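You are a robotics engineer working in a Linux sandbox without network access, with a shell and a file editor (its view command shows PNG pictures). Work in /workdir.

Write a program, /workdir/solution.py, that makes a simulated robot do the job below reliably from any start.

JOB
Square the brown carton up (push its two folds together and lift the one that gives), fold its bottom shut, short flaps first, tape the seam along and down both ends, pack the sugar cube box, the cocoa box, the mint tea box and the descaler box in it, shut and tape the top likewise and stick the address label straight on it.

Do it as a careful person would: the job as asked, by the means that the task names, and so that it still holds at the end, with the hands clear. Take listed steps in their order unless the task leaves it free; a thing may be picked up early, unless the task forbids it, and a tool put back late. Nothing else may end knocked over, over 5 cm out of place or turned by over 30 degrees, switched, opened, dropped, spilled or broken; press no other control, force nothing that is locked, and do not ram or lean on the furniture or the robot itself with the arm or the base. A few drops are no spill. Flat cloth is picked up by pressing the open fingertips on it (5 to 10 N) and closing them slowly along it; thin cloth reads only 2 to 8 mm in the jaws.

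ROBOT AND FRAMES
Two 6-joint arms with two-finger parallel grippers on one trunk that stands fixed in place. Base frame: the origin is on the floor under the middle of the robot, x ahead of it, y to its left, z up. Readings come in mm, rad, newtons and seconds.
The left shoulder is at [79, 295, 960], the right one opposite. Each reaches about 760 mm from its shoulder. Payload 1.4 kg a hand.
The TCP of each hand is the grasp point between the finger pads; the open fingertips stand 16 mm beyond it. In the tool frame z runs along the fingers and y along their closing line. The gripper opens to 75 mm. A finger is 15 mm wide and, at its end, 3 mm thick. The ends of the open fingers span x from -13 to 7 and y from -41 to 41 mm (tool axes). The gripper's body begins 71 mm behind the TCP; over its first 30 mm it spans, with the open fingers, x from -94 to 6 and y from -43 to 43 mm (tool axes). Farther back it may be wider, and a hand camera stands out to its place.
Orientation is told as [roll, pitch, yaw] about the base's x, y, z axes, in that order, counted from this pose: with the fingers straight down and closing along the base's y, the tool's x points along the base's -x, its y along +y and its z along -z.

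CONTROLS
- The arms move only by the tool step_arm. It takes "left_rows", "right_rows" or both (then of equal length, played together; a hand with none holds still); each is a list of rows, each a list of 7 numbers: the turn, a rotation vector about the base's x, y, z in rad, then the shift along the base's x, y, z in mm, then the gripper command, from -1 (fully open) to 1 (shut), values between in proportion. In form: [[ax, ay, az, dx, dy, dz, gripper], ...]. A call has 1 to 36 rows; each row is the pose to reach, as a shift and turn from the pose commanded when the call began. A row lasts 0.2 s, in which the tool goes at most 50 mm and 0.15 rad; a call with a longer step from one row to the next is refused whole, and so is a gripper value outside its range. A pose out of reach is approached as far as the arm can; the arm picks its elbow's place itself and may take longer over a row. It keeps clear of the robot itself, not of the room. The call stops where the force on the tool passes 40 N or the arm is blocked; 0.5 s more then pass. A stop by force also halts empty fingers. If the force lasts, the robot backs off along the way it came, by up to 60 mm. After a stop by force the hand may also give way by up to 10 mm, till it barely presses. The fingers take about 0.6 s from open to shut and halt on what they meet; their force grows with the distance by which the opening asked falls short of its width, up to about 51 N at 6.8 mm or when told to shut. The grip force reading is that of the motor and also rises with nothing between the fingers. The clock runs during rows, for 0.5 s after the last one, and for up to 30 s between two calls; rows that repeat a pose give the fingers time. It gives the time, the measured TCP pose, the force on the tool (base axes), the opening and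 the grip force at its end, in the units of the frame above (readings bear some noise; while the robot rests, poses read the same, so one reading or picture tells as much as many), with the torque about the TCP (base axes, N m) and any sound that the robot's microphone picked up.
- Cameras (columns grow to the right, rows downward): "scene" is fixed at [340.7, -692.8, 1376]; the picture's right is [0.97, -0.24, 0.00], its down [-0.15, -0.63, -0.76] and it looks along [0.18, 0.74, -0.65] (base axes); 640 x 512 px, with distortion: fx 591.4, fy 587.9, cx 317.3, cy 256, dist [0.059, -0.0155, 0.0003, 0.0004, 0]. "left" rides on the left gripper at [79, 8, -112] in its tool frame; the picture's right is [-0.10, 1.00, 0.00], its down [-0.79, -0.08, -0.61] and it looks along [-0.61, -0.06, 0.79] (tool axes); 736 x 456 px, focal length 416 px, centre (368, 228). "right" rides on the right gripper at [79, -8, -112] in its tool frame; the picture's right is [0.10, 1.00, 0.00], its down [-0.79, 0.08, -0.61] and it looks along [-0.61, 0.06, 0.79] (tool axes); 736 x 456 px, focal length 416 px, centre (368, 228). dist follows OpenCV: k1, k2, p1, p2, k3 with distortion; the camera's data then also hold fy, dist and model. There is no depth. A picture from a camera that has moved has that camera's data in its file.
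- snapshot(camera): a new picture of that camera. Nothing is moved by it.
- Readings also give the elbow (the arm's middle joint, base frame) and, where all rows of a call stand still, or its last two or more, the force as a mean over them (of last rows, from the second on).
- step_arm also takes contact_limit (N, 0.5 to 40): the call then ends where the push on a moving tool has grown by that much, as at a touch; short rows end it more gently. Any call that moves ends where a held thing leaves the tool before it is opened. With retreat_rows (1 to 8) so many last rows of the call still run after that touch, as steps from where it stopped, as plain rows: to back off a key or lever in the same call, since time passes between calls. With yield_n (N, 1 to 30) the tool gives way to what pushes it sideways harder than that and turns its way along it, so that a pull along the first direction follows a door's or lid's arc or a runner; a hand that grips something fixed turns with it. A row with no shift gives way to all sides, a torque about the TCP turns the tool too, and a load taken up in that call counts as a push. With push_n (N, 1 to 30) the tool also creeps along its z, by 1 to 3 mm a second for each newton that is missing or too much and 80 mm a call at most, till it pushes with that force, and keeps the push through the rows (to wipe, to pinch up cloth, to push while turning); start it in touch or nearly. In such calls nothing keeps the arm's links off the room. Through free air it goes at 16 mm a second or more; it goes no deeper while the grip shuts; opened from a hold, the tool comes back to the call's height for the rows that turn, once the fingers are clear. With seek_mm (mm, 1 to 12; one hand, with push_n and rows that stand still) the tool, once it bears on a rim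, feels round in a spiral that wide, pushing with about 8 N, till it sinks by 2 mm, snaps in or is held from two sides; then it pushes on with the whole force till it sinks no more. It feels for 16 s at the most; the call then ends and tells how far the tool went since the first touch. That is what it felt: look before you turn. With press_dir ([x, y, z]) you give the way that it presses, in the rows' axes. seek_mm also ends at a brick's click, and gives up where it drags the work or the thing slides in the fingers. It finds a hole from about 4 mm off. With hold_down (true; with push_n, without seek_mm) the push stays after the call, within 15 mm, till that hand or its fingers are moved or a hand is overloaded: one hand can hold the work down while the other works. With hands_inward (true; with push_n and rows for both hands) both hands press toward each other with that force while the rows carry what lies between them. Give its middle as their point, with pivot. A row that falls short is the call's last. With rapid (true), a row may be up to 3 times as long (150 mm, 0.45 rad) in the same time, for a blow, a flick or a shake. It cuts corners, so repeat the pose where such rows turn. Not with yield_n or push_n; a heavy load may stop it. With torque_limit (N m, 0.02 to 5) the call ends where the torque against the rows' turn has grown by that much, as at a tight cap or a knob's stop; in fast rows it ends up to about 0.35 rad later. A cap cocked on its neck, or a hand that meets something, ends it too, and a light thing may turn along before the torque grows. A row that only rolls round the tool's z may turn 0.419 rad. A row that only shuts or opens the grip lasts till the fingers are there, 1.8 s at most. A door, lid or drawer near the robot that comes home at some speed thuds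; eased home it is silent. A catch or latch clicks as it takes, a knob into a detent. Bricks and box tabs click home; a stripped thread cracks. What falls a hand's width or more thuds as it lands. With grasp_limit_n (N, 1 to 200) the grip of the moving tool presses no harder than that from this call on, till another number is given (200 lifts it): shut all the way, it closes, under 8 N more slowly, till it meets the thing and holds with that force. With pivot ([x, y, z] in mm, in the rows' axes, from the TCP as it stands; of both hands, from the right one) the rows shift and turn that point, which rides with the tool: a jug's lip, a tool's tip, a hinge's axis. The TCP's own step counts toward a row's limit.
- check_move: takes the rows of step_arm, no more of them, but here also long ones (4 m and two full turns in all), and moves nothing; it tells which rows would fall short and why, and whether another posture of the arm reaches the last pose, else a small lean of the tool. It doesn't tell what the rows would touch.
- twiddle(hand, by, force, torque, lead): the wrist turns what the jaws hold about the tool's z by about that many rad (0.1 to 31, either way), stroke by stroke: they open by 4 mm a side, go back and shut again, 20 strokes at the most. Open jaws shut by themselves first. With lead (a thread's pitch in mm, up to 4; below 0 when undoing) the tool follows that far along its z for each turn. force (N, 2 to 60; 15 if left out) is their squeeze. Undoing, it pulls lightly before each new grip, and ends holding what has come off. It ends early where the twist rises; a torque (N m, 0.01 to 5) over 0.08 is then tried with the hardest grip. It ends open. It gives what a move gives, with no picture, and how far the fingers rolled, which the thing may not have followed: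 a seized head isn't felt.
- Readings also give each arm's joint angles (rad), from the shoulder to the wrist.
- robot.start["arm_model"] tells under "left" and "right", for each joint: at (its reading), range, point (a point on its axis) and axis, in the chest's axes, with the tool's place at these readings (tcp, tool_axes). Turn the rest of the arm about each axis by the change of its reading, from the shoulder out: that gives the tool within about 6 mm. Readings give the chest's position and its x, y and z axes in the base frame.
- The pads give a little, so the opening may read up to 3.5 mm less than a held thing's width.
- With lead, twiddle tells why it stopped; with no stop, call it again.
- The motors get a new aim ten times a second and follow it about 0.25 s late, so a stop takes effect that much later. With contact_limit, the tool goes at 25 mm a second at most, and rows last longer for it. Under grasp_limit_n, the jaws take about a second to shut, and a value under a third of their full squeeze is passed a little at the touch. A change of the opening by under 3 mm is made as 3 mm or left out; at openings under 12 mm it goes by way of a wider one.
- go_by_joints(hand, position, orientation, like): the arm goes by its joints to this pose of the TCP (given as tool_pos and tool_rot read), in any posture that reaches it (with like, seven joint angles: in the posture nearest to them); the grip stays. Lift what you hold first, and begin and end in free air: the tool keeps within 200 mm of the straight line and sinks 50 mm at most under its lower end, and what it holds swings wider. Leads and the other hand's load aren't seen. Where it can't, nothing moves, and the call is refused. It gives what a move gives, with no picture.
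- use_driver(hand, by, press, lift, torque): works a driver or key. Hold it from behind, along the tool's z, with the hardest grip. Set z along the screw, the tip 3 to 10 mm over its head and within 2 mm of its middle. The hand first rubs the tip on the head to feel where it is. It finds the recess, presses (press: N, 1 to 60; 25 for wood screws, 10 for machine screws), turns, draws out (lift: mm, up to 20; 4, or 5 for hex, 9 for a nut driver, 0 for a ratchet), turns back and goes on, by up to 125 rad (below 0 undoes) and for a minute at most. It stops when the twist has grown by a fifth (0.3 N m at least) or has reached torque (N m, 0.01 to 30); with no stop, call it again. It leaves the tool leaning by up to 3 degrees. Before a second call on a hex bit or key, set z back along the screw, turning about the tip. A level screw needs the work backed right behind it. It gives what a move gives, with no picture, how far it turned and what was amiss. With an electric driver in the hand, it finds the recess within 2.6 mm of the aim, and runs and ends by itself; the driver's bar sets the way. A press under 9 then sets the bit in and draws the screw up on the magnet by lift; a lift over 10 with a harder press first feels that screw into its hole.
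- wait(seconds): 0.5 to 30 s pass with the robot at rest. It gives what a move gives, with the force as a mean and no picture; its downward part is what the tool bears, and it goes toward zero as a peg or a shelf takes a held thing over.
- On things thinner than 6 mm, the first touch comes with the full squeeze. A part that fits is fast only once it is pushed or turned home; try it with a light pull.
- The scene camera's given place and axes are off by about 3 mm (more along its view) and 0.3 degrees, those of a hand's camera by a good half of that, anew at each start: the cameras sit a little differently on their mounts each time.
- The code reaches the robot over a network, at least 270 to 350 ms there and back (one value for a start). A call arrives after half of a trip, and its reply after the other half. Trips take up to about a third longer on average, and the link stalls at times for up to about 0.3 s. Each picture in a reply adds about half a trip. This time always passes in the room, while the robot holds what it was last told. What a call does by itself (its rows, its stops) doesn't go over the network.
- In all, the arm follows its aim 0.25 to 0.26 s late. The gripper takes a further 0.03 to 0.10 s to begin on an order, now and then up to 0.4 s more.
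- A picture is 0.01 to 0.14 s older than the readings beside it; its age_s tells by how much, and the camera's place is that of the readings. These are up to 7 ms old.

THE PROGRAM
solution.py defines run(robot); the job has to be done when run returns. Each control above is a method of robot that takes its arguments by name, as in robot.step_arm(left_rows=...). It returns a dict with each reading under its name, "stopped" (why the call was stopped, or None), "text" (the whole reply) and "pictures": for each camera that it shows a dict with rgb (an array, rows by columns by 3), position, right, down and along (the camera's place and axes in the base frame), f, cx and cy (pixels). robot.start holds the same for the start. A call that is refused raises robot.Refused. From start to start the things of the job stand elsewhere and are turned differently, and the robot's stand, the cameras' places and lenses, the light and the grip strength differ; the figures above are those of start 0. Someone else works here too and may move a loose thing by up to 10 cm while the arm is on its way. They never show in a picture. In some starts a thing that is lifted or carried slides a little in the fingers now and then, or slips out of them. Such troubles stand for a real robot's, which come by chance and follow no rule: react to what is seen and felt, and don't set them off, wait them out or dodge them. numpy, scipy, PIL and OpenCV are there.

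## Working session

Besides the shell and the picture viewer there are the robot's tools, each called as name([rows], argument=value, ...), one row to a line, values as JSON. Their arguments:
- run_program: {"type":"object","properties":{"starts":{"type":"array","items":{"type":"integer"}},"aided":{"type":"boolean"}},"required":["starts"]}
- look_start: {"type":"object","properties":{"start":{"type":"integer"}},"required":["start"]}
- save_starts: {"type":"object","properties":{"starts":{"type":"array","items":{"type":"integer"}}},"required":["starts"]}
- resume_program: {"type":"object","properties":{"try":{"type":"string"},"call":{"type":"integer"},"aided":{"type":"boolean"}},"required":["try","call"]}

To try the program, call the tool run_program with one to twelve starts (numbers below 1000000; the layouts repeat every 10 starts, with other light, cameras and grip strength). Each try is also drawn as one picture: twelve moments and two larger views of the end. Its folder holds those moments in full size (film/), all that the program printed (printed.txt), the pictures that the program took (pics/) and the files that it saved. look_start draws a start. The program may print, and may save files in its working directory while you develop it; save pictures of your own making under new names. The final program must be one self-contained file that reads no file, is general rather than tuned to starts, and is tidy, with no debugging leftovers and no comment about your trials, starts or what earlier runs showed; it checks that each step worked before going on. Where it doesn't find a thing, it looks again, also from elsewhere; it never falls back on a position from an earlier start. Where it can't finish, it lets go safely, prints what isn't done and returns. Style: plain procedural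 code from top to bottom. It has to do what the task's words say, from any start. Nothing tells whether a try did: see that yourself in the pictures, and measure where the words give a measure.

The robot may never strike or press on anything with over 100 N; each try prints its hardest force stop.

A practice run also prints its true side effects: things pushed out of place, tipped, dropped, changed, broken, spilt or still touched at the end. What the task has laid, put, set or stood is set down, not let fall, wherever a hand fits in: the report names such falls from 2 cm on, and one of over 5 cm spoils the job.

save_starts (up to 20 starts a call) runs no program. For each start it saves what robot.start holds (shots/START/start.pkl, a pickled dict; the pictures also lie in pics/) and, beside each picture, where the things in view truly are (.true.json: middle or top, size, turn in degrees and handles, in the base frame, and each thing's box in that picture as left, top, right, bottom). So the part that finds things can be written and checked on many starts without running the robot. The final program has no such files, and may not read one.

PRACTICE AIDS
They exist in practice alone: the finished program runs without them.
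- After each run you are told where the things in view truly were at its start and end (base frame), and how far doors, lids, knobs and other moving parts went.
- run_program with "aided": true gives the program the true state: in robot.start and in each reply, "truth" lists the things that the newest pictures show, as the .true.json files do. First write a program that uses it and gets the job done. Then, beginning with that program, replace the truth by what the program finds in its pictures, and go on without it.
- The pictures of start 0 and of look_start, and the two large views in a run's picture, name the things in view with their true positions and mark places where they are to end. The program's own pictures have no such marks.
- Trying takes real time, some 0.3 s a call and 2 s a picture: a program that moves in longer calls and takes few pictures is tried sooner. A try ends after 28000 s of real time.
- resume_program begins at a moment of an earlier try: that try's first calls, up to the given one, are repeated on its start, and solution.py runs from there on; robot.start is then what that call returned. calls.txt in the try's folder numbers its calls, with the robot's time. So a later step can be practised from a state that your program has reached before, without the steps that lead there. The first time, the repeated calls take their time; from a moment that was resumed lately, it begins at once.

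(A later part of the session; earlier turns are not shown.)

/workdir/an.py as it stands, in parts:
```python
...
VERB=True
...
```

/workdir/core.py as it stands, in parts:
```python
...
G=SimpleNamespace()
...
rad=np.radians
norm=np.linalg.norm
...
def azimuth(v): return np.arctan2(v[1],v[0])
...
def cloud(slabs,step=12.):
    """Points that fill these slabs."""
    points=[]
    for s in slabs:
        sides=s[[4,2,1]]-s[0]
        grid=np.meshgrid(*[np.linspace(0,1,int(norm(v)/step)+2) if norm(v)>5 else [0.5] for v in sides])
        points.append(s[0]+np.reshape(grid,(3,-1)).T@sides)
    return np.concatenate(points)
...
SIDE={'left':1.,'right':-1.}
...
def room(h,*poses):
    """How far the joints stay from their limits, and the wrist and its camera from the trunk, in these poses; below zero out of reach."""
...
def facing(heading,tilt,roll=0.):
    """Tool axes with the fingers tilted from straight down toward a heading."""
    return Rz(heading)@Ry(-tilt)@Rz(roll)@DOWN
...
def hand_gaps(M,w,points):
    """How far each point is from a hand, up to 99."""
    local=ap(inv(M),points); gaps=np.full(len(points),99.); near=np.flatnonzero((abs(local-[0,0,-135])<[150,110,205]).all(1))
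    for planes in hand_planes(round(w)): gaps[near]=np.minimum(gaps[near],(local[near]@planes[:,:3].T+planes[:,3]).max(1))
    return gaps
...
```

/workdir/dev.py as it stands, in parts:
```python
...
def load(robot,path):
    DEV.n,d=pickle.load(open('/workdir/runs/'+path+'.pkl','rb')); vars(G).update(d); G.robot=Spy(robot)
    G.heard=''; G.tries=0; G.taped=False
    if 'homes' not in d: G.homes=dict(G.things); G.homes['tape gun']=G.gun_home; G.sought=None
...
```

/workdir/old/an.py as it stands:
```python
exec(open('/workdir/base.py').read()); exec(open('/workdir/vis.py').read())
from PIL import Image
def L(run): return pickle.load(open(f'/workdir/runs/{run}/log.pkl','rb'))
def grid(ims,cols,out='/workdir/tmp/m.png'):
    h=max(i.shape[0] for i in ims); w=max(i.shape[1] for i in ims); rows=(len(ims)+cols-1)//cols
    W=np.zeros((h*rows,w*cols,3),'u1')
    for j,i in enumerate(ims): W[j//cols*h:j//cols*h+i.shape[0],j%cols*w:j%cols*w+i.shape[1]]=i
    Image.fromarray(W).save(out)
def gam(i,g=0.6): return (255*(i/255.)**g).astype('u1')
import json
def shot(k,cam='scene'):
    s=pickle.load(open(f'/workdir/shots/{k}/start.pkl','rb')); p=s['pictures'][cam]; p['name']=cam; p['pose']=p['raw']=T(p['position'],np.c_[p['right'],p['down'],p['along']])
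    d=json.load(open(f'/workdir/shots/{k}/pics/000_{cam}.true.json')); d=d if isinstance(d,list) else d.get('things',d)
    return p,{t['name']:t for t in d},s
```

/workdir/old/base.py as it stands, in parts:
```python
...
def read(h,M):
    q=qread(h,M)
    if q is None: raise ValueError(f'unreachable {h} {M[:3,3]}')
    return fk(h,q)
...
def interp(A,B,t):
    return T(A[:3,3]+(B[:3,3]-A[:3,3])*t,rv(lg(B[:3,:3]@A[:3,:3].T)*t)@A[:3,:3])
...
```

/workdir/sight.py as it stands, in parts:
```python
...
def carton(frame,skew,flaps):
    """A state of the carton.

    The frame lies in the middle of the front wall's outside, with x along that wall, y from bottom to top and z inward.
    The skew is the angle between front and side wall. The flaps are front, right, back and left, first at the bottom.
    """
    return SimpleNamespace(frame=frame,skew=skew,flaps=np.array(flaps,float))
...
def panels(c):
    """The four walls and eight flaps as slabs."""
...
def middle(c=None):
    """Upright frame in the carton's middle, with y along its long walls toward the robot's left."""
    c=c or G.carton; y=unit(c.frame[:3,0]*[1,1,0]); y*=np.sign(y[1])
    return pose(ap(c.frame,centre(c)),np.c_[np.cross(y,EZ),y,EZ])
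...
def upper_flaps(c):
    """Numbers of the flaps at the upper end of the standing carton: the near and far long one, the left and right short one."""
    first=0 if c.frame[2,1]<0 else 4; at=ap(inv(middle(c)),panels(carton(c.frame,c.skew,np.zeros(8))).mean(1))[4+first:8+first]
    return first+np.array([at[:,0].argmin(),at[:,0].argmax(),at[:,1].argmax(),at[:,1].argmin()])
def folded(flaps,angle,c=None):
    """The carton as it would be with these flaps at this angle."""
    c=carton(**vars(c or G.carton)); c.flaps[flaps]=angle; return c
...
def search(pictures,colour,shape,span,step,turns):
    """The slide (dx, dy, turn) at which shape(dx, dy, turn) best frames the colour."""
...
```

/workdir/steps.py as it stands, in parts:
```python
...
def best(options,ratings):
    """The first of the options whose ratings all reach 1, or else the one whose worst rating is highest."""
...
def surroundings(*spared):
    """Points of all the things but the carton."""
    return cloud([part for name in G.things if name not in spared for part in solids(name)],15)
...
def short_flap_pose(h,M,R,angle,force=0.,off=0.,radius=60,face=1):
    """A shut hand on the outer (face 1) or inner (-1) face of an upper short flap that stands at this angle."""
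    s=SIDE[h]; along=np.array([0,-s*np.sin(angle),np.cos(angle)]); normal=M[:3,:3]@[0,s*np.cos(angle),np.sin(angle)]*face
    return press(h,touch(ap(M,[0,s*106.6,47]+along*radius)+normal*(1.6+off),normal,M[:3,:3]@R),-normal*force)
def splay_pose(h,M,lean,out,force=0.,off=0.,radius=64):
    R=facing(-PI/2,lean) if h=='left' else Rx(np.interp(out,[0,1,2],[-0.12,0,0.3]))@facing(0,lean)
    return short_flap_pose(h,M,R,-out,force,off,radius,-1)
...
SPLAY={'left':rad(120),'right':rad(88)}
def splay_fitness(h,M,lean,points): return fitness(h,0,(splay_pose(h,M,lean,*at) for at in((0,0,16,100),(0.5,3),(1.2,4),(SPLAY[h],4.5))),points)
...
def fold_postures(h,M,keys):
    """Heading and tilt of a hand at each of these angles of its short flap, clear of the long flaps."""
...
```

```bash
cd /workdir; cat > t.py <<'E'
exec(open('an.py').read()); exec(open('steps.py').read()); VERB=False
for s in (30,32,33,35,36,39):
    n,d=pickle.load(open(f'runs/103_start{s}/st_11.pkl','rb')); vars(G).update(d); M=middle(); points=surroundings(); flaps=upper_flaps(G.carton)[2:]
    print(s,M[:3,3].round(),round(np.degrees(azimuth(M[:3,1]))))
    for h,flap in zip(SIDE,flaps):
        lean=best(np.arange(0.25,0.9,0.05),lambda lean: splay_fitness(h,M,lean,points)); out=[]
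        for a in range(0,int(np.degrees(SPLAY[h]))+1,15):
            P=splay_pose(h,M,lean,rad(a))
            b=next(b for b in range(a-10,170,2) if hand_gaps(P,0,cloud([panels(folded(flap,-rad(b)))[4+flap]],4)).min()>1.5)
            out.append(b)
        print('  ',h,round(lean,2),out)
E
python3 t.py; for s in 30 33 35 36 39; do awk '/^== 12/{f=1} /^== 13/{f=0} f' runs/103_start$s/dbg.txt | grep -e '^  carton' -e 'SEE carton' | tail -2| tr -s ' ' | cut -c1-150; done
```

```text
30 [418. -36. 804.] 134
   left 0.25 [4, 17, 30, 47, 60, 77, 90, 105]
   right 0.25 [2, 15, 30, 45, 60, 75]
32 [419. -37. 804.] 119
   left 0.25 [4, 17, 30, 47, 60, 77, 90, 105]
   right 0.25 [2, 15, 30, 45, 60, 75]
33 [416. -39. 804.] 156
   left 0.25 [4, 17, 30, 47, 60, 77, 90, 105]
   right 0.5 [2, 15, 32, 45, 60, 75]
35 [418. -37. 804.] 156
   left 0.25 [4, 17, 30, 47, 60, 77, 90, 105]
   right 0.6 [2, 15, 30, 45, 60, 75]
36 [421. -41. 804.] 142
   left 0.25 [4, 17, 30, 47, 60, 77, 90, 105]
   right 0.4 [2, 15, 30, 45, 60, 75]
39 [420. -40. 804.] 149
   left 0.25 [4, 17, 30, 47, 60, 77, 90, 105]
   right 0.6 [2, 15, 30, 45, 60, 75]
 carton ['scene'] [-2.7 2.7] [-0.6 0.2 -0.2 0.2 1.6 3.7] seen 1.00 agree 0.99 doubt 0.3 cover 67197
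 SEE carton [415. -33. 804.] 134 sk 87 [ 90 90 90 90 1 -49 -1 -70]
 carton ['scene'] [-5. 1.7] [-0.3 -0.2 -1.7 -0.1 2.2 3.1] seen 1.00 agree 0.91 doubt 0.5 cover 67430
 SEE carton [411. -37. 804.] 156 sk 88 [ 90 90 90 90 1 -50 0 -70]
 carton ['scene'] [-2.2 -2. ] [-0.9 0.3 0. 0.2 4.8 4.3] seen 1.00 agree 0.95 doubt 0.4 cover 69346
 SEE carton [416. -39. 804.] 155 sk 88 [ 90 90 90 90 2 -48 -2 -67]
 carton ['scene'] [-2.9 1.7] [-0.5 -0. -0. -0.1 0.7 4.1] seen 1.00 agree 0.90 doubt 0.5 cover 65056
 SEE carton [418. -39. 804.] 141 sk 88 [ 90 90 90 90 1 -49 0 -71]
 carton ['scene'] [-0.7 -3.5] [-0.9 0.5 -0. -0.4 3.3 5.2] seen 1.00 agree 0.99 doubt 0.4 cover 68937
 SEE carton [419. -43. 804.] 148 sk 88 [ 90 90 90 90 1 -48 0 -69]
```

```bash
cd /workdir; awk '/^== 9/{f=1} /^== 10/{f=0} f' runs/103_start32/dbg.txt | tr -s ' ' | cut -c1-170 | tail -32 | head -18; grep -h ' down ' runs/103*/dbg.txt | cut -c1-60
```

```text
#319 t=845 R [ 288.9 47.1 1067.7] e=[ 5.4 -0.2 31.8] F=[-0.2 -1.4 -2. ] w=21.8; 
 corner [99.1 58.8] 6
#320 t=846 R [ 283.1 51.7 1067.5] e=[ 4.4 0.5 31.1] F=[ 0.5 -2.9 -0.9] w=21.8; 
 corner [105.8 59.3] 6
#321 t=848 R [ 274. 58.6 1058.9] e=[ 0.3 3.3 21. ] F=[-1.4 -3.3 -3.6] w=21.8; ['heard: rip']
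 corner [122.2 45.7] 6
#322 t=849 R [ 271.5 59.9 1044.8] e=[-9.7 10.3 4.6] F=[-1.3 0.7 -1.3] w=21.8; 
 corner [119.1 38. ] 6
#323 t=853 R [ 274.3 57.6 1011.7] e=[-15.3 16.5 8.9] F=[-2.1 1.4 -1.3] w=21.8; ['heard: rip, rip']
 down 114.49935720182503 5.852504071646962 [' rip rip, rip', ' rip, rip, rip rip, rip, rip rip, rip, rip', ' rip rip, rip']
#324 t=856 R [ 288.8 47. 1031.1] e=[-12.4 12.3 3.8] F=[-3.3 2.1 -7.8] w=21.8; 
#325 t=858 R [ 303.8 35.9 1048.4] e=[-12.5 12.7 5.8] F=[-3.2 2.1 -7.6] w=21.8; 
#326 t=860 R [ 317.3 25.3 1060.3] e=[-13.4 13.1 4.5] F=[-3.4 2.5 -7. ] w=21.8; ['heard: snap']
#327 t=862 R [ 305.1 33.7 1060.9] e=[-1.1 -0.2 5.5] F=[ 0. -2.4 -4.1] w=21.8; 
#328 t=866 L [518.8 -69.1 956.7] e=[-3.2 -0. -7. ] F=[ 5.3 -1.5 -2.8] w=0.0; 
#329 t=871 L [ 238.5 519.8 1010.1] e=[-1.8 -0.8 -0.3] F=[2.1 2.7 1.4] w=0.0; 
#330 t=874 R [ 313.6 26.7 1157.2] e=[-1.7 -0. 3.8] F=[-0.5 -0.1 -7.6] w=21.8; 
 route right 2 104 lack 0 
  down 113.47052661068605 8.248992430838655 [' rip rip, rip 
== 10 lay the carton down 56s 08:31:54
  down 114.77262505001903 5.362665016375757 [' rip rip, rip 
  down 114.49935720182503 5.852504071646962 [' rip rip, rip'
== 10 lay the carton down 83s 08:35:31
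  down 112.07921127192063 5.5960496538267535 [' rip rip, rip
== 10 lay the carton down 62s 08:32:44
  down 114.276919020453 0.3279630278366312 [' rip rip, rip',
  down 112.37678519036675 9.046909647411326 [' rip rip rip r
  down 110.7570646034408 9.157018093018735 [' rip rip rip', 
== 10 lay the carton down 72s 08:36:09
TROUBLE a short flap has not stayed down [('fold_short', 100
TROUBLE a short flap has not stayed down [('fold_short', 100
TROUBLE a short flap has not stayed down [('fold_short', 100
TROUBLE a short flap has not stayed down [('fold_short', 100
  down 111.7503480298173 6.078663172245712 [' rip rip, rip r
== 10 lay the carton down 63s 08:32:54
  down 115.63082642890802 6.583402816409858 [' rip rip, rip 
  down 113.18350325703258 6.508068257794861 [' rip rip, rip 
== 10 lay the carton down 61s 08:32:12
  down 116.39783733981886 8.480801643764892 [' rip rip, rip'
```

View /workdir/runs/103_start32/film.png

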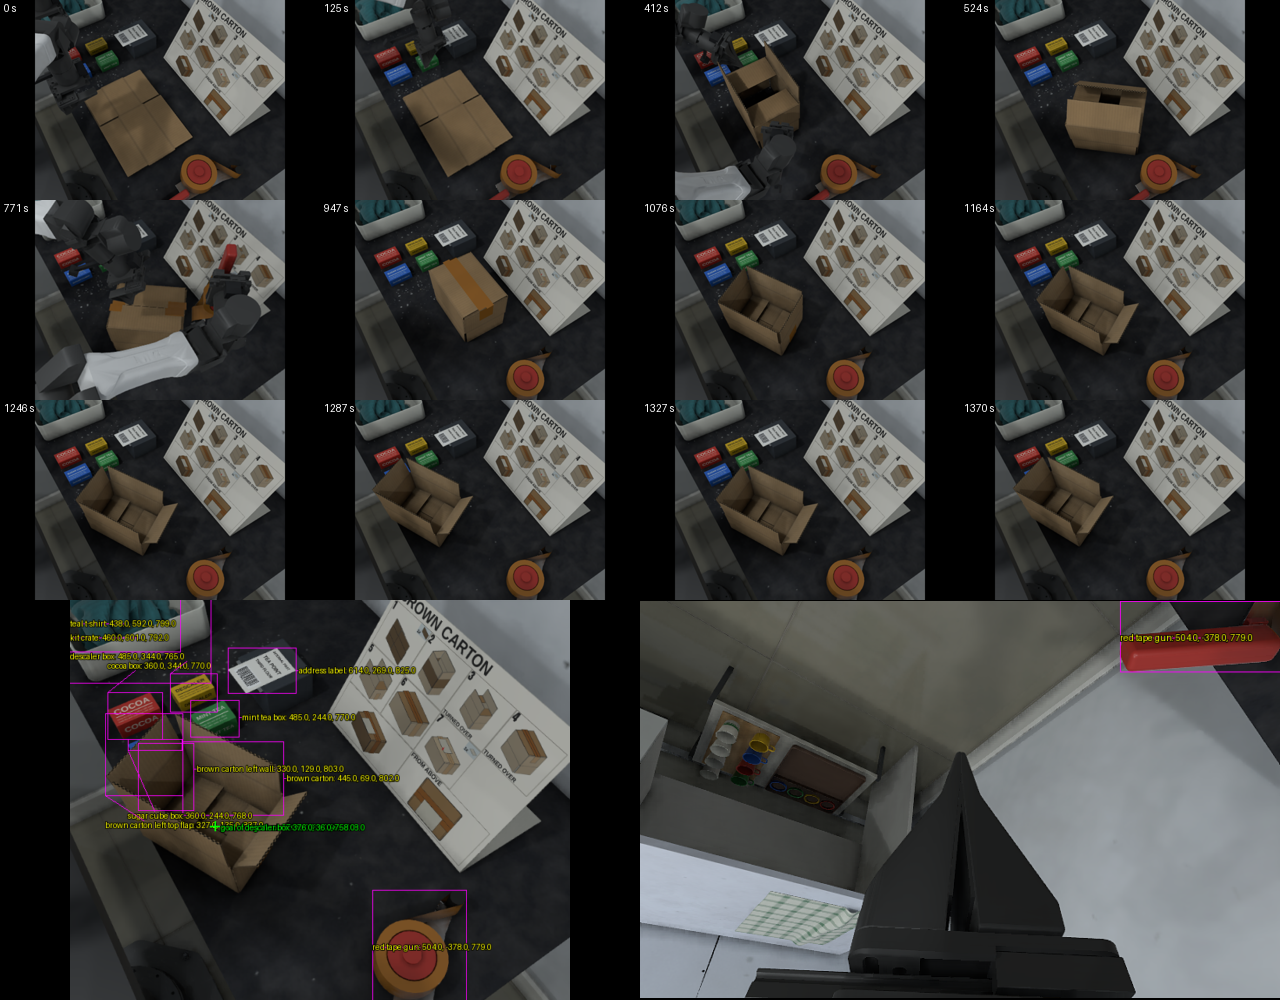

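```bash
cd /workdir; awk '/^== 17/{f=1} f' runs/103_start35/dbg.txt | tr -s ' ' | cut -c1-210 | grep -v -e '^ route' -e '^ locate' -e 'rated 1.00' | head -34; echo; awk '/^== 2 /{f=1} f' runs/103_start37/dbg.txt | tr -s ' ' | cut -c1-210 | grep -v -e '^ route' -e '^ locate' -e 'rated 1.00' | head -42
```

```text
== 17 fold the short top flaps 99s 08:40:47
 best of rated 0.97 @3 fold_postures.<locals>.ratings
 best of rated 0.97 @1 fold_postures.<locals>.ratings
 postures left [array([2.1, 0.7]), array([1.3, 1.1]), array([1.3, 0.9]), array([1.3, 0.8]), array([1.3, 0.8])]
 postures right [array([0.3, 1. ]), array([0.5, 0.9]), array([0.7, 0.8]), array([1. , 0.6]), array([1.2, 0.5])]
#517 t=1336 L [219.2 55.4 862.8] e=[ 0.1 -3.4 2.5] F=[-0.4 -1.4 1.8] w=0.0; 
#518 t=1342 R [ 604.9 -140.7 889.4] e=[ 5.3 -1.3 2.7] F=[ 9.4 -0.9 0.8] w=0.0; 
 carton ['scene'] [-0.5 -0.6] [ 0.2 -0.4 0. -0.3 1.6 0. ] seen 0.40 agree 0.96 doubt 0.6 cover 16294
 SEE carton [416. -40. 804.] 155 sk 87 [ 90 90 90 90 1 -48 -2 -66] err [ 2.6 -7.4 1.6] 0.2 true sk 87 [ 90 90 90 90 0 -51 1 -65] tilt 0
#520 t=1344 L [218.3 58.5 859.3] e=[-0.8 -0.2 -1. ] F=[ 1.4 -2. 2.2] w=0.0; R [ 600.1 -139.6 882.6] e=[ 0.3 -0.2 -4. ] F=[ 5.4 -0.1 0.7] w=0.0; 
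#521 t=1345 R [ 598.7 -138.6 882.9] e=[-1.1 0.8 -3.8] F=[ 9.7 -0.6 -0.8] w=0.0; 
#522 t=1346 R [ 598.6 -138.6 884.3] e=[-1.2 0.8 -2.4] F=[ 0. -1.2 -2. ] w=0.0; 
#523 t=1352 L [302.3 7.6 921.8] e=[ 0.1 1.4 -1.6] F=[-0.9 5.7 -1.1] w=0.0; R [ 517. -100.6 922.5] e=[ 7. -4.4 3.8] F=[5.6 0.3 0.4] w=0.0; 
#524 t=1356 L [348.6 -8.4 884.3] e=[ 0.1 1.2 -0.1] F=[-1.7 3. 0.1] w=0.0; R [465.6 -76.2 899.5] e=[ 7.2 -0.9 15.9] F=[-10.2 -5.2 0.7] w=0.0; 
#525 t=1361 L [339. -0.9 823.8] e=[ 24.1 -20.9 25.6] F=[2.7 0.5 7.9] w=0.0; R [485.8 -73.7 839.7] e=[-13. 9.8 18.1] F=[-8.8 -1.5 3. ] w=0.0; 
#526 t=1391 
 short [array([ 5.7, 73. , 9. ]), array([ 2.3, -70.4, 22.5])]
#527 t=1395 L [349.9 -9.9 888.6] e=[ 2. 1.6 -1.1] F=[ 0.9 1.5 -1.4] w=0.0; R [475.6 -72.5 898.3] e=[-0.3 0.7 7.6] F=[-14.1 -3. -2.3] w=0.0; 
#528 t=1397 L [331. -3. 959.6] e=[ 1.2 0. -0.1] F=[ 0.1 3.5 -4.3] w=0.0; R [475.7 -72.5 898.1] e=[-0.1 0.7 7.4] F=[-6.9 -1.8 -1.3] w=0.0; 
#529 t=1404 L [ 244.4 523.1 1000.9] e=[ 0.3 -0.7 1.8] F=[1.3 2. 2. ] w=0.0; 
#530 t=1412 R [ 233.6 -525.6 1004.6] e=[-2.3 1.9 2.4] F=[ 2.2 -2.3 1.6] w=0.0; 
 carton ['scene'] [-0.5 -0.3] [ 0.2 -0.2 -0. -0. -145. 0.1] seen 1.00 agree 0.98 doubt 0.4 cover 57504
 SEE carton [415. -39. 804.] 155 sk 87 [ 90 90 90 90 2 82 -2 -63]
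TROUBLE a short flap has not stayed down [('fold_short', 1000)]
 carton ['scene'] [-0.2 0.1] [-0. -0.1 -0. -0. -0. -0. ] seen 1.00 agree 0.98 doubt 0.4 cover 57490
 carton ['scene'] [-0.7 -0.1] [ 0.2 -0.4 0. -0. -144.7 0.1] seen 1.00 agree 0.99 doubt 0.4 cover 57490
 SEE carton [415. -39. 804.] 155 sk 87 [ 90 90 90 90 2 82 -2 -63]
 SEE label [668. 176. 825.] 21 err [-2.4 -5.7 0. ] 0.4
 postures left [array([2.1, 0.6]), array([1.3, 1.1]), array([1.3, 0.9]), array([1.3, 0.8]), array([1.3, 0.7])]
 postures right [array([0.4, 0.9]), array([0.5, 0.9]), array([0.7, 0.8]), array([1. , 0.6]), array([1.2, 0.5])]
#534 t=1423 L [219.4 55.9 870.8] e=[-0. -0.8 1.4] F=[0.1 0. 2.7] w=0.0; 
#535 t=1428 R [ 546.1 -116.5 961.1] e=[-3.9 -1.6 8.6] F=[-8.5 -0.3 -1.1] w=0.0; 
 carton ['scene'] [ 0.5 -0.3] [-0.2 0.4 0. 0.1 0. 0. ] seen 0.54 agree 0.81 doubt 0.6 cover 13904
 SEE carton [416. -39. 804.] 155 sk 88 [ 90 90 90 90 2 82 -2 -63] err [ 2.7 -6.9 1.6] -0.0 true sk 87 [ 90 90 90 90 0 80 0 -63] tilt 0

== 2 open the carton 20s 08:23:39
 best of rated -0.13 @4 fold_lean.<locals>.ratings
 best of rated -0.13 @6 fold_lean.<locals>.ratings
 best of rated -0.16 @6 fold_lean.<locals>.ratings
 best of rated -0.13 @6 fold_lean.<locals>.ratings
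 best of rated -0.14 @6 fold_lean.<locals>.ratings
 best of rated 0.44 @4 fold_lean.<locals>.ratings
 best of rated -0.16 @4 fold_lean.<locals>.ratings
 best of rated 0.82 @4 fold_lean.<locals>.ratings
 best of rated 0.82 @1 take_folds.<locals>.<lambda>
 best of rated 0.82 @4 fold_lean.<locals>.ratings
#63 t=133 L [568. 82.5 851.8] e=[ 0.3 -2.6 -0.5] F=[-12.9 3. -0.7] w=0.0; 
#64 t=137 R [ 520.5 -299.7 857.9] e=[1.2 2.6 3.3] F=[-7.5 1.3 -1.1] w=0.0; 
 carton ['scene'] [0.2 0.1] [-0. -0.5] seen 0.58 agree 0.72 doubt 0.3 cover 7078
 SEE carton [ 516. -105. 755.] 82 sk 2 [0 0 0 0 0 0 0 0] err [-1.3 2.4 -0.8] 0.4 true sk 2 [0 0 0 0 0 0 0 0] tilt 0
#66 t=140 L [566.5 82.2 779.1] e=[-1.3 -2.9 2.7] F=[ 1.2 -0.5 1.5] w=0.0; R [ 518.1 -299.7 782. ] e=[-1.4 2.6 3.3] F=[0.7 0.1 2.5] w=0.0; 
#67 t=141 L [567.7 83.7 774.7] e=[-0.1 -1.4 -1.7] F=[-6.2 0.2 1.1] w=0.0; R [ 520.6 -302.8 776.8] e=[ 1.1 -0.4 -1.9] F=[-5.5 0.4 1. ] w=0.0; 
#68 t=142 L [565.6 85.6 775.2] e=[-2.3 0.5 -1.3] F=[-4.9 0.7 -0.5] w=0.0; R [ 520.6 -302.8 777.5] e=[ 1.1 -0.4 -1.1] F=[-0.4 0.5 -0.3] w=0.0; 
#69 t=144 L [568.6 86.1 775.3] e=[ 0.8 1. -1.1] F=[ 3. -1.3 0.1] w=0.0; R [ 518.7 -302.2 777.9] e=[-0.9 0.2 -0.8] F=[0.6 0.5 0.3] w=0.0; 
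#70 t=146 L [569.2 83.4 765. ] e=[ 1.7 -0.8 15.2] F=[-0.5 0.9 7.1] w=0.0; R [ 516.9 -300.2 762.5] e=[-2.8 1.2 9.8] F=[-4.8 0.1 6.6] w=0.0; 
 table 2.68406902544522 4.836896186234917 0.35000000000000003 0.0
#71 t=148 L [568.8 84.4 766.1] e=[12.2 -6.7 17.1] F=[ 4.6 -1.7 0.4] w=0.0; R [ 517.4 -301.9 766.1] e=[-2.3 -0.4 -3.4] F=[-6.7 1. -0.2] w=0.0; 
#72 t=149 R [ 520.3 -300.6 770.4] e=[0.7 0.9 0.9] F=[ 1.1 -0.4 -2.2] w=0.0; 
#73 t=151 R [ 520.4 -300.6 769.5] e=[ 0.8 0.8 -0. ] F=[ 0.5 -0.7 -0.8] w=0.0; 
#74 t=152 R [ 517.6 -301. 767.4] e=[-2.2 0.4 -2.2] F=[ 7.4 -0.6 -1.3] w=0.0; 
#75 t=154 L [564.5 73.1 766.1] e=[16.5 21.6 9.6] F=[-6.1 6.6 3.6] w=0.0; R [ 518.3 -286.7 768.3] e=[ -3.9 -20.4 -6.2] F=[-0.5 -4.9 -1.6] w=0.0; 
 folds 353.9455253789414
#76 t=157 L [561.3 66.3 766.5] e=[ 50.2 106.2 -20. ] F=[-4.5 20.5 3.5] w=0.0; R [ 517.5 -279.7 770.3] e=[ -1.6 -95.8 -27.6] F=[ -2.6 -17.6 -1.8] w=0.0; 
 folds 339.42693280804394
#77 t=159 L [561.7 66.2 766.6] e=[ 50.6 106.1 -20. ] F=[-4.5 20.4 3.8] w=0.0; R [ 516.6 -279.5 784.9] e=[ -1.5 -95.3 -28.9] F=[ -1.7 -18.1 -1.3] w=0.0; 
 folds 339.6596251017449
#78 t=161 L [561.7 66.2 766.6] e=[ 50.6 106.1 -20. ] F=[-4.8 20.8 3.9] w=0.0; R [ 518. -277.2 809.5] e=[ 0.5 -94.7 -21.9] F=[ -0.6 -17.7 -0.2] w=0.0; 
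 folds 339.3513932358212
#79 t=163 L [561.9 72. 768.1] e=[ 14.1 58.6 -14.2] F=[-4.6 9.7 -1.9] w=0.0; R [ 522.8 -277.8 832. ] e=[ -0.5 -50.8 -1.3] F=[ 2.4 -8. -0.7] w=0.0; 
#80 t=164 L [562.4 76.6 766.2] e=[ 7.7 44. -10.3] F=[-7.5 8.6 -0.2] w=0.0; R [ 525. -266.9 856.5] e=[ -1.6 -38.9 4.9] F=[-8.6 -6.7 0.9] w=0.0; 
#81 t=166 L [561.2 60.8 766.9] e=[ 18.1 57. -12.6] F=[6.1 7.4 0.2] w=0.0; R [ 513.5 -276.2 865.1] e=[ -7.1 -37.1 -2.1] F=[ 5.9 -7. 1.1] w=0.0; 
#82 t=168 L [545.4 10.3 767. ] e=[ 24.2 59.3 -15.3] F=[ 4.1 7.3 -0.6] w=0.0; R [ 491.1 -320.5 882. ] e=[ -8.7 -44.3 2.2] F=[ 9.8 -8.9 3.3] w=0.0; 
#83 t=170 L [545.6 11.3 767.2] e=[ 22. 53.6 -12.3] F=[-2.1 9.9 0.9] w=0.0; R [ 496.9 -308.4 905.1] e=[ -7.5 -61.3 12.7] F=[ -5.7 -10. 2.9] w=0.0; 
#84 t=172 L [546.2 12.2 767.2] e=[ 22.2 53.5 -11.9] F=[-1.4 7.6 1. ] w=0.0; R [ 497.5 -299.6 915.2] e=[-12.3 -88.2 19.9] F=[-12.6 -15.3 2.9] w=0.0; 
#85 t=176 L [538.4 2.4 766.2] e=[ 5.6 16.5 -2.6] F=[-0.5 2.5 1.2] w=0.0; R [ 490.9 -353.8 845.8] e=[-0.9 -4.8 2.5] F=[0.5 0.5 1.6] w=0.0; 
#86 t=178 L [536.4 13.7 861.3] e=[-0.1 3.4 -7.4] F=[ 0.6 -1.3 -1.7] w=0.0; R [ 489.9 -366.7 933.6] e=[ 0.3 -2.7 0.4] F=[-5.2 1.1 -0.8] w=0.0; 
#87 t=184 L [ 229.9 526.1 1001.5] e=[-0.8 2.6 -2.5] F=[3.4 3.1 2.2] w=0.0; 
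```

```bash
cd /workdir; cat > op.py <<'E'
import sys,re,glob,numpy as np
for d in sorted(glob.glob(sys.argv[1])):
    on=0
    for l in open(d+'/dbg.txt'):
        l=' '.join(l.split())
        if l.startswith('table'): on=1; out=[d[-7:],' '.join('%.1f'%float(v) for v in l.split()[1:]),'|']; big=0
        if not on: continue
        m=re.match(r'#\d+ t=\d+ L \[([^\]]*)\] e=\[[^\]]*\] F=\[([^\]]*)\].*R \[([^\]]*)\] e=\[[^\]]*\] F=\[([^\]]*)\]',l)
        if m:
            a,f,b,g=(np.array(v.split(),float) for v in m.groups()); u=(a-b)/np.linalg.norm(a-b)
            if f@u>12: big=1
            if big: out.append('%.0f(%.0f,%.0f,z%.0f)'%(np.linalg.norm(a-b),f@u,-g@u,b[2]-a[2]))
        if l.startswith(('SEE carton','TROUBLE')) or len(out)>12:
            if big: print(*out)
            on=0
E
python3 op.py 'runs/103*';python3 op.py 'runs/09[6-9]*'; python3 op.py 'runs/10[0-2]*'; awk '/^== 2 /{f=1} f' runs/103_start37/dbg.txt | tr -s ' ' | cut -c1-160 | grep -e '^ carton' -e SEE | sed -n 3,12p
```

```text
start30 -0.9 7.7 0.2 0.1 | 355(22,20,z14) 355(21,17,z31) 353(20,17,z55) 355(9,10,z69) 351(7,6,z86) 338(5,9,z110) 325(4,7,z128) 304(4,7,z144) 272(3,6,z153) 358(-0,0,z86)
start31 -2.0 10.9 0.0 0.6 | 360(22,20,z4) 360(20,20,z14) 357(20,20,z37) 362(7,8,z52) 356(5,7,z76) 345(8,7,z101) 332(7,7,z122) 312(5,8,z140) 284(2,8,z151) 366(1,0,z80)
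start32 0.5 5.0 0.0 0.0 | 357(20,20,z6) 357(19,18,z20) 354(18,19,z44) 357(6,8,z62) 350(4,7,z84) 340(8,7,z100) 330(7,5,z117) 309(6,7,z136) 279(4,7,z148) 363(-1,-0,z79)
start33 0.2 4.9 0.5 0.1 | 355(20,19,z8) 355(20,18,z27) 352(19,17,z48) 356(9,9,z65) 349(5,5,z88) 335(5,6,z111) 322(4,3,z127) 304(3,7,z143) 274(2,5,z151) 360(1,1,z85)
start34 -1.7 9.4 0.0 0.1 | 359(20,20,z10) 358(19,18,z28) 355(20,17,z51) 359(7,9,z63) 352(4,5,z87) 341(9,5,z108) 331(12,4,z126) 313(3,8,z144) 285(2,8,z155) 364(-2,-0,z81)
start35 -7.6 10.7 0.2 0.6 | 354(18,19,z10) 354(18,18,z27) 351(18,17,z50) 358(9,8,z64) 352(2,7,z87) 340(0,6,z113) 324(-0,7,z136) 302(0,7,z152) 267(-1,7,z159) 360(-2,0,z92)
start36 0.6 5.6 0.1 0.0 | 359(21,20,z6) 359(20,18,z25) 356(19,18,z48) 358(8,8,z61) 352(4,5,z85) 340(8,6,z105) 328(10,6,z124) 305(5,7,z141) 274(4,6,z150) 363(1,-0,z83)
start37 2.7 4.8 0.4 0.0 | 349(20,18,z4) 349(19,18,z18) 349(19,17,z43) 358(9,7,z64) 357(8,8,z90) 354(8,6,z98) 354(8,8,z115) 352(8,11,z138) 349(6,17,z148) 368(2,-0,z80)
start38 -2.1 13.9 0.0 0.7 | 363(20,21,z11) 363(21,18,z28) 359(19,18,z54) 362(7,9,z62) 357(6,7,z82) 347(6,8,z105) 335(10,5,z125) 322(5,8,z140) 289(5,8,z157) 365(1,0,z82)
start39 -2.9 9.4 0.0 0.2 | 362(21,20,z13) 361(20,18,z28) 359(19,18,z51) 362(8,9,z64) 355(8,5,z87) 343(4,7,z110) 331(5,7,z128) 310(2,6,z147) 278(3,8,z156) 362(-0,0,z87)
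 carton ['scene'] [-1.5 8.1] [ -2.2 -14.3] seen 0.95 agree 0.75 doubt 0.3 cover 84912
 carton ['scene'] [-32.4 -71.4] [ -2.3 -14.3] seen 0.95 agree 0.76 doubt 0.3 cover 84923
 carton ['scene'] [-32.8 -71.3] [-2.3 14.5] seen 0.95 agree 0.76 doubt 0.3 cover 84912
 carton ['scene'] [-1.9 8.1] [-2.2 14.5] seen 0.95 agree 0.75 doubt 0.3 cover 84839
 SEE carton [ 483. -173. 775.] 80 sk 17 [0 0 0 0 0 0 0 0] err [-0.5 3.7 -5.6] 0.3 true sk 2 [0 0 0 0 0 1 0 0] tilt 8
 carton ['scene'] [-0. 0.] [ 0. -0.] seen 0.30 agree 0.70 doubt 0.6 cover 1324
 SEE carton [ 483. -173. 775.] 80 sk 17 [0 0 0 0 0 0 0 0] err [-0.5 3.6 -5.9] 0.3 true sk 2 [ 1 0 0 0 0 0 -1 0] tilt 7
 carton ['scene'] [ 5.6 -88.9] [ 4.6 -10.6] seen 1.00 agree 0.34 doubt 1.0 cover 44769
 carton ['scene'] [19.9 4.7] [ 4.4 -14.7] seen 0.92 agree 0.92 doubt 0.2 cover 74451
 SEE carton [ 503. -171. 756.] 84 sk 2 [0 0 0 0 0 0 0 0] err [-1.1 2.1 -0.4] 0.3 true sk 2 [0 0 0 0 0 0 0 0] tilt 0Traceback (most recent call last):
  File "/workdir/op.py", line 4, in <module>
    for l in open(d+'/dbg.txt'):
             ~~~~^^^^^^^^^^^^^^
FileNotFoundError: [Errno 2] No such file or directory: 'runs/100_start24/dbg.txt'
```

```bash
cd /workdir; cat > op2.py <<'E'
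import sys,re,glob,os,numpy as np
for d in sorted(glob.glob('runs/0[89]*')+glob.glob('runs/10*')):
    if not os.path.exists(d+'/dbg.txt'): continue
    Ls=[' '.join(l.split()) for l in open(d+'/dbg.txt')]
    def P(l,h):
        m=re.search(h+r' \[([^\]]*)\] e=\[[^\]]*\] F=\[([^\]]*)\]',l); return [np.array(v.split(),float) for v in m.groups()] if m else None
    for i,l in enumerate(Ls):
        if not l.startswith('table') or not P(Ls[i-1],'R') or not P(Ls[i-1],'L'): continue
        zl,zr=P(Ls[i-1],'L')[0][2],P(Ls[i-1],'R')[0][2]; out=[d[5:],' '.join('%.2f'%float(v) for v in l.split()[3:]),'|']; n=0
        for j in range(i+1,min(i+22,len(Ls)-1)):
            if Ls[j].startswith('folds'):
                (a,f),(b,g)=P(Ls[j-1],'L'),P(Ls[j-1],'R'); out.append('L%.1f R%.1f s%.0f F%.0f,'%(a[2]-zl,b[2]-zr,float(Ls[j].split()[1]),-g[1])); n+=1
            if Ls[j].startswith('TROUBLE'): out.append('T'); break
        if n>1 or out[-1]=='T': print(*out)
E
python3 op2.py; awk '/^== 2 /{f=1} /TROUBLE/{exit} f' runs/103_start31/dbg.txt | tr -s ' ' | cut -c1-160 | tail -12
```

```text
#68 t=133 L [559.4 114.6 776.1] e=[-2.1 -1.1 -0.7] F=[-2.2 -0.1 1.1] w=0.0; 
#69 t=134 L [562.6 114.9 777.1] e=[ 1.4 -0.9 0.4] F=[-3. 0.6 1. ] w=0.0; 
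#70 t=137 L [564.2 114.4 764.5] e=[ 3.4 -0.4 14.8] F=[3.6 0.7 7.3] w=0.0; R [ 424.1 -249.3 765.2] e=[-1.7 0.3 11.8] F=[-4.8 -0.7 10.6] w=0.0; 
 table 1.8262070041904508 7.86702568444146 0.30000000000000004 0.1
#71 t=138 L [563.8 115.8 765.2] e=[11.4 -4.9 14.6] F=[ 3.2 -1. 2. ] w=0.0; R [ 424.5 -248.1 768.5] e=[-1.4 1.5 -3.7] F=[ 0.3 0.3 -1.9] w=0.0; 
#72 t=140 R [ 426.4 -249.3 772.9] e=[0.7 0.3 0.7] F=[ 1.2 -0.4 -2.3] w=0.0; 
#73 t=141 R [ 425.7 -249.7 772.8] e=[-0. -0.3 0.6] F=[ 3.6 -0.4 -1.5] w=0.0; 
#74 t=142 R [ 425.6 -249.4 774.2] e=[-0.2 0. 2. ] F=[-1.7 -0.3 0.1] w=0.0; 
#75 t=144 L [550.6 100.4 766. ] e=[16.7 15.2 11.8] F=[5.8 2.5 2.8] w=0.0; R [ 444.4 -223.9 782.7] e=[ 3.5 -2.7 1.9] F=[-2.2 -1.1 0.5] w=0.0; 
 folds 331.50169735305593
#76 t=147 L [481.4 20.5 766.8] e=[ 0.5 11.2 -5.4] F=[-5.5 3.1 0.3] w=0.0; R [ 470.9 -158. 818.3] e=[ 2. -1.2 1.1] F=[-0.1 -0.2 -0.7] w=0.0; 
 folds 169.24075405989214Traceback (most recent call last):
  File "/workdir/op2.py", line 12, in <module>
    (a,f),(b,g)=P(Ls[j-1],'L'),P(Ls[j-1],'R'); out.append('L%.1f R%.1f s%.0f F%.0f,'%(a[2]-zl,b[2]-zr,float(Ls[j].split()[1]),-g[1])); n+=1
                                                                                                      ~~~~~^^^^^^^^^^^^^^^^^^
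ValueError: could not convert string to float: '[-104.6'
```

```bash
cd /workdir; sed -i "s/float(Ls\[j\].split()\[1\])/np.linalg.norm(a-b)/" op2.py; python3 op2.py
```

```text
098_start25 0.05 0.45 | L0.8 R4.9 s363 F8, L2.3 R3.5 s357 F11, L2.7 R20.7 s358 F11, L2.8 R45.4 s359 F12,
099_start25 0.05 0.45 | L0.7 R6.4 s364 F7, L2.2 R5.9 s357 F10,
103_start30 0.25 0.10 | L0.6 R10.3 s366 F5, L1.5 R12.3 s355 F19, L1.5 R30.0 s355 F17, L1.5 R54.0 s353 F16,
103_start31 0.30 0.10 | L1.5 R17.5 s342 F1, L2.3 R53.1 s186 F0, T
103_start31 0.00 0.55 | L1.4 R5.3 s369 F7, L3.9 R4.6 s360 F20, L3.6 R13.8 s360 F20, L3.6 R36.5 s357 F20,
103_start32 0.00 0.00 | L2.1 R9.9 s367 F5, L3.5 R11.7 s357 F20, L3.5 R26.1 s357 F18, L2.7 R49.2 s354 F19,
103_start33 0.45 0.10 | L1.3 R7.9 s366 F4, L2.1 R9.6 s355 F19, L2.1 R28.5 s355 F18, L2.7 R50.2 s352 F17,
103_start34 0.00 0.10 | L1.4 R9.0 s368 F5, L3.1 R8.9 s359 F19, L3.1 R26.6 s358 F18, L3.1 R50.3 s355 F17,
103_start35 0.15 0.60 | L0.5 R6.5 s366 F7, L3.3 R5.5 s354 F19, L3.3 R22.1 s354 F18, L3.3 R45.3 s351 F16,
103_start36 0.10 0.00 | L1.1 R9.4 s368 F6, L2.5 R9.7 s359 F20, L2.5 R28.6 s359 F18, L2.5 R51.8 s356 F18,
103_start37 0.35 0.00 | L1.1 R5.8 s363 F5, L1.5 R7.8 s349 F18, L1.6 R22.4 s349 F18, L1.6 R47.0 s349 F18,
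103_start38 0.00 0.70 | L1.3 R8.3 s371 F6, L2.8 R10.2 s363 F20, L2.7 R27.4 s363 F18, L3.1 R53.7 s359 F18,
103_start39 0.00 0.20 | L1.6 R9.1 s371 F6, L3.0 R11.3 s362 F20, L3.5 R27.2 s361 F18, L3.5 R50.1 s359 F18,
```

```bash
cd /workdir; grep -h -o -E '^#[0-9]+ t=.*blocked[^;]*' runs/*/dbg.txt | tr -s ' ' | sed -e "s/'stops so far: [0-9]*', //" | cut -c1-230 | tail -14; grep -l blocked runs/*/dbg.txt | tr '\n' ' '; grep -h -A0 '^  folds' runs/103*/dbg.txt | awk '{printf "%.0f ", $2}'
```

```text
#69 t=119.2 L [446.2 159. 765.1] e=[ 30. 146.7 -81. ] r=[36.9 -3.7 13.1] F=[ 0.7 2. -2.4] w=0.0/38.5; R [ 445.1 -217.4 762. ] e=[ 29. -151.8 -68.1] r=[-37.7 -6.8 -6.5] F=[ 0.7 -4.1 3.4] w=0.0/38.4; ['stopped in row 4 (right hand):
#141 t=244.3 L [487.7 257. 765.2] e=[ 66.2 113.1 -16.7] r=[ 24. -16.8 -5.9] F=[ 0.5 -0.6 -0.3] w=0.0/41.1; R [349.7 -91. 772.8] e=[ -93.6 -146.8 -107.2] r=[-35. 24.1 -5.4] F=[-0.3 -1. 1.1] w=0.0/38.9; ['stopped in row 16 (right ha
#71 t=135.5 L [365.7 -48.3 778.3] e=[ 64. -79.4 83.8] r=[-19.9 -14.9 0.8] F=[-1.2 -0. 15.3] w=0.0/41.8; ['stopped in row 12 (left hand): the arm was blocked
#130 t=209.2 L [449.7 159.1 764.5] e=[ -6.3 145.3 -31.8] r=[31.1 2.5 2.7] F=[-0.2 -0.5 -0.1] w=0.0/41.8; R [ 447.6 -215. 772. ] e=[ -10.9 -154. -9.2] r=[-31.6 3.8 -0.9] F=[-0.4 -1. 1.1] w=0.0/38.5; ['stopped in row 3 (left hand): 
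#178 t=416.3 L [388.8 -33.6 980.9] e=[ 26.6 -41.7 99.1] r=[-16.4 -14.3 -2.4] F=[-1.7 0.8 2.6] w=2.7/53.6; R [ 549.8 -183.2 881.2] e=[ 0.7 -0.1 1.8] r=[ 0.1 -0.1 0.1] F=[ 0.1 0.5 -0.1] w=0.0/42.3; ['stopped in row 3 (left hand): th
#181 t=429.0 L [409.8 -37.7 982.6] e=[ 35.4 -45.6 100.7] r=[-17.2 -13.9 -1.1] F=[-0.7 -0.4 0.4] w=2.7/53.9; R [ 607.5 -174.9 879.5] e=[-1.3 -0.6 0.1] r=[-0.1 0.1 -0. ] F=[-0.3 0.6 -1. ] w=0.0/41.3; ['stopped in row 8 (left hand): 
#75 t=150 L [495.3 2.6 756.6] e=[-27.8 121.7 -73.3] F=[-1.2 1.1 1. ] w=0.0; R [ 597.2 -364. 769.3] e=[ 68.4 -125.9 -9.5] F=[ 0.5 -0.5 0. ] w=0.0; ['stopped in row 10 (left hand): the arm was blocked (hand on something outside)
#98 t=202 L [486.9 5.1 755.4] e=[-26.1 116.3 -70.9] F=[-0.7 0.8 -0.7] w=0.0; R [ 581. -360.5 768.4] e=[ 65.6 -123. -14.2] F=[1.6 0.4 0.7] w=0.0; ['stopped in row 10 (left hand): the arm was blocked (hand on something outside)
#79 t=151 L [504.9 -0.1 756.1] e=[-16.4 96.3 -44.5] F=[2.1 0.6 0. ] w=0.0; R [ 595.8 -364.4 769.5] e=[ 52.3 -103. -5. ] F=[ 1.3 -0.8 -0.5] w=0.0; ['stopped in row 5 (left hand): the arm was blocked (hand on something outside)
#524 t=1432 L [545.2 -89.2 866.1] e=[ 29.9 -31.6 100.5] F=[ 0.7 0.6 -1.4] w=0.0; ['stopped in row 15 (left hand): the arm was blocked (hand on something outside)
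#588 t=1585 L [546.2 -89.8 865.4] e=[ 29.4 -31.8 100. ] F=[ 0.8 -0.9 0.4] w=0.0; ['stopped in row 15 (left hand): the arm was blocked (hand on something outside)
runs/008_start2/dbg.txt runs/021_start2/dbg.txt runs/022_start2/dbg.txt runs/026_start2/dbg.txt runs/065_start2/dbg.txt runs/096_start25/dbg.txt runs/099_start25/dbg.txt runs/103_start30/dbg.txt 357 0 346 0 346 0 343 0 332 0 169 0 333 0 360 0 361 0 350 0 351 0 349 0 358 0 348 0 348 0 345 0 357 0 346 0 345 0 343 0 359 0 359 0 349 0 349 0 346 0 359 0 358 0 345 0 345 0 343 0 359 0 359 0 350 0 350 0 346 0 354 0 339 0 340 0 339 0 363 0 363 0 355 0 355 0 351 0 362 0 352 0 352 0 349 
```

```bash
cd /workdir; cat > t.py <<'E'
exec(open('an.py').read()); exec(open('steps.py').read()); VERB=False
for s in (30,33,35,36,39):
    n,d=pickle.load(open(f'runs/103_start{s}/st_16.pkl','rb')); vars(G).update(d); M=middle(); flaps=upper_flaps(G.carton)[2:]
    print(s,M[:3,3].round(),round(np.degrees(azimuth(M[:3,1]))))
    for h,flap in zip(SIDE,flaps):
        sp=-G.carton.flaps[flap]; keys=[-sp-0.33,0,0.7,1.4,rad(132)]; po=fold_postures(h,M,keys)
        def at(angle,*how):
            heading,tilt=(np.interp(angle,keys,v) for v in po); return short_flap_pose(h,M,facing(-SIDE[h]*heading,tilt),angle,*how)
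        F=cloud([panels(G.carton)[4+flap]],3)
        print('  ',h,po[:,0],[(r,round(hand_gaps(at(keys[0],0,0,r),0,F).min()),round(room(h,at(keys[0],0,0,r)),2)) for r in(102,80,70,60,50)])
E
python3 t.py | sed 's/np.float64//g'
```

```text
30 [415. -33. 804.] 134
   left [1.3 0.6] [(102, 16, (0.21)), (80, -3, (0.22)), (70, -5, (0.24)), (60, -5, (0.26)), (50, -6, (0.3))]
   right [0.8 1. ] [(102, 28, (0.19)), (80, 15, (0.36)), (70, 7, (0.43)), (60, 0, (0.49)), (50, -6, (0.55))]
33 [410. -39. 804.] 156
   left [2.2 0.5] [(102, 14, (0.22)), (80, -4, (0.39)), (70, -5, (0.41)), (60, -6, (0.45)), (50, -6, (0.49))]
   right [0.4 1.1] [(102, 24, (0.19)), (80, 13, (0.49)), (70, 5, (0.5)), (60, -4, (0.5)), (50, -9, (0.5))]
35 [416. -39. 804.] 155
   left [2.1 0.7] [(102, 19, (0.12)), (80, 0, (0.11)), (70, -5, (0.12)), (60, -6, (0.16)), (50, -7, (0.21))]
   right [0.3 1. ] [(102, 21, (0.27)), (80, 11, (0.53)), (70, 4, (0.62)), (60, -6, (0.62)), (50, -10, (0.63))]
36 [418. -39. 804.] 141
   left [1.6 0.6] [(102, 17, (0.19)), (80, -3, (0.21)), (70, -5, (0.23)), (60, -5, (0.27)), (50, -6, (0.31))]
   right [0.6 0.9] [(102, 29, (0.15)), (80, 12, (0.39)), (70, 4, (0.46)), (60, -4, (0.52)), (50, -7, (0.58))]
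39 [419. -43. 804.] 148
   left [1.8 0.6] [(102, 17, (0.12)), (80, -2, (0.24)), (70, -5, (0.25)), (60, -5, (0.27)), (50, -6, (0.3))]
   right [0.4 1.1] [(102, 25, (0.24)), (80, 14, (0.51)), (70, 6, (0.54)), (60, -2, (0.54)), (50, -8, (0.54))]
```

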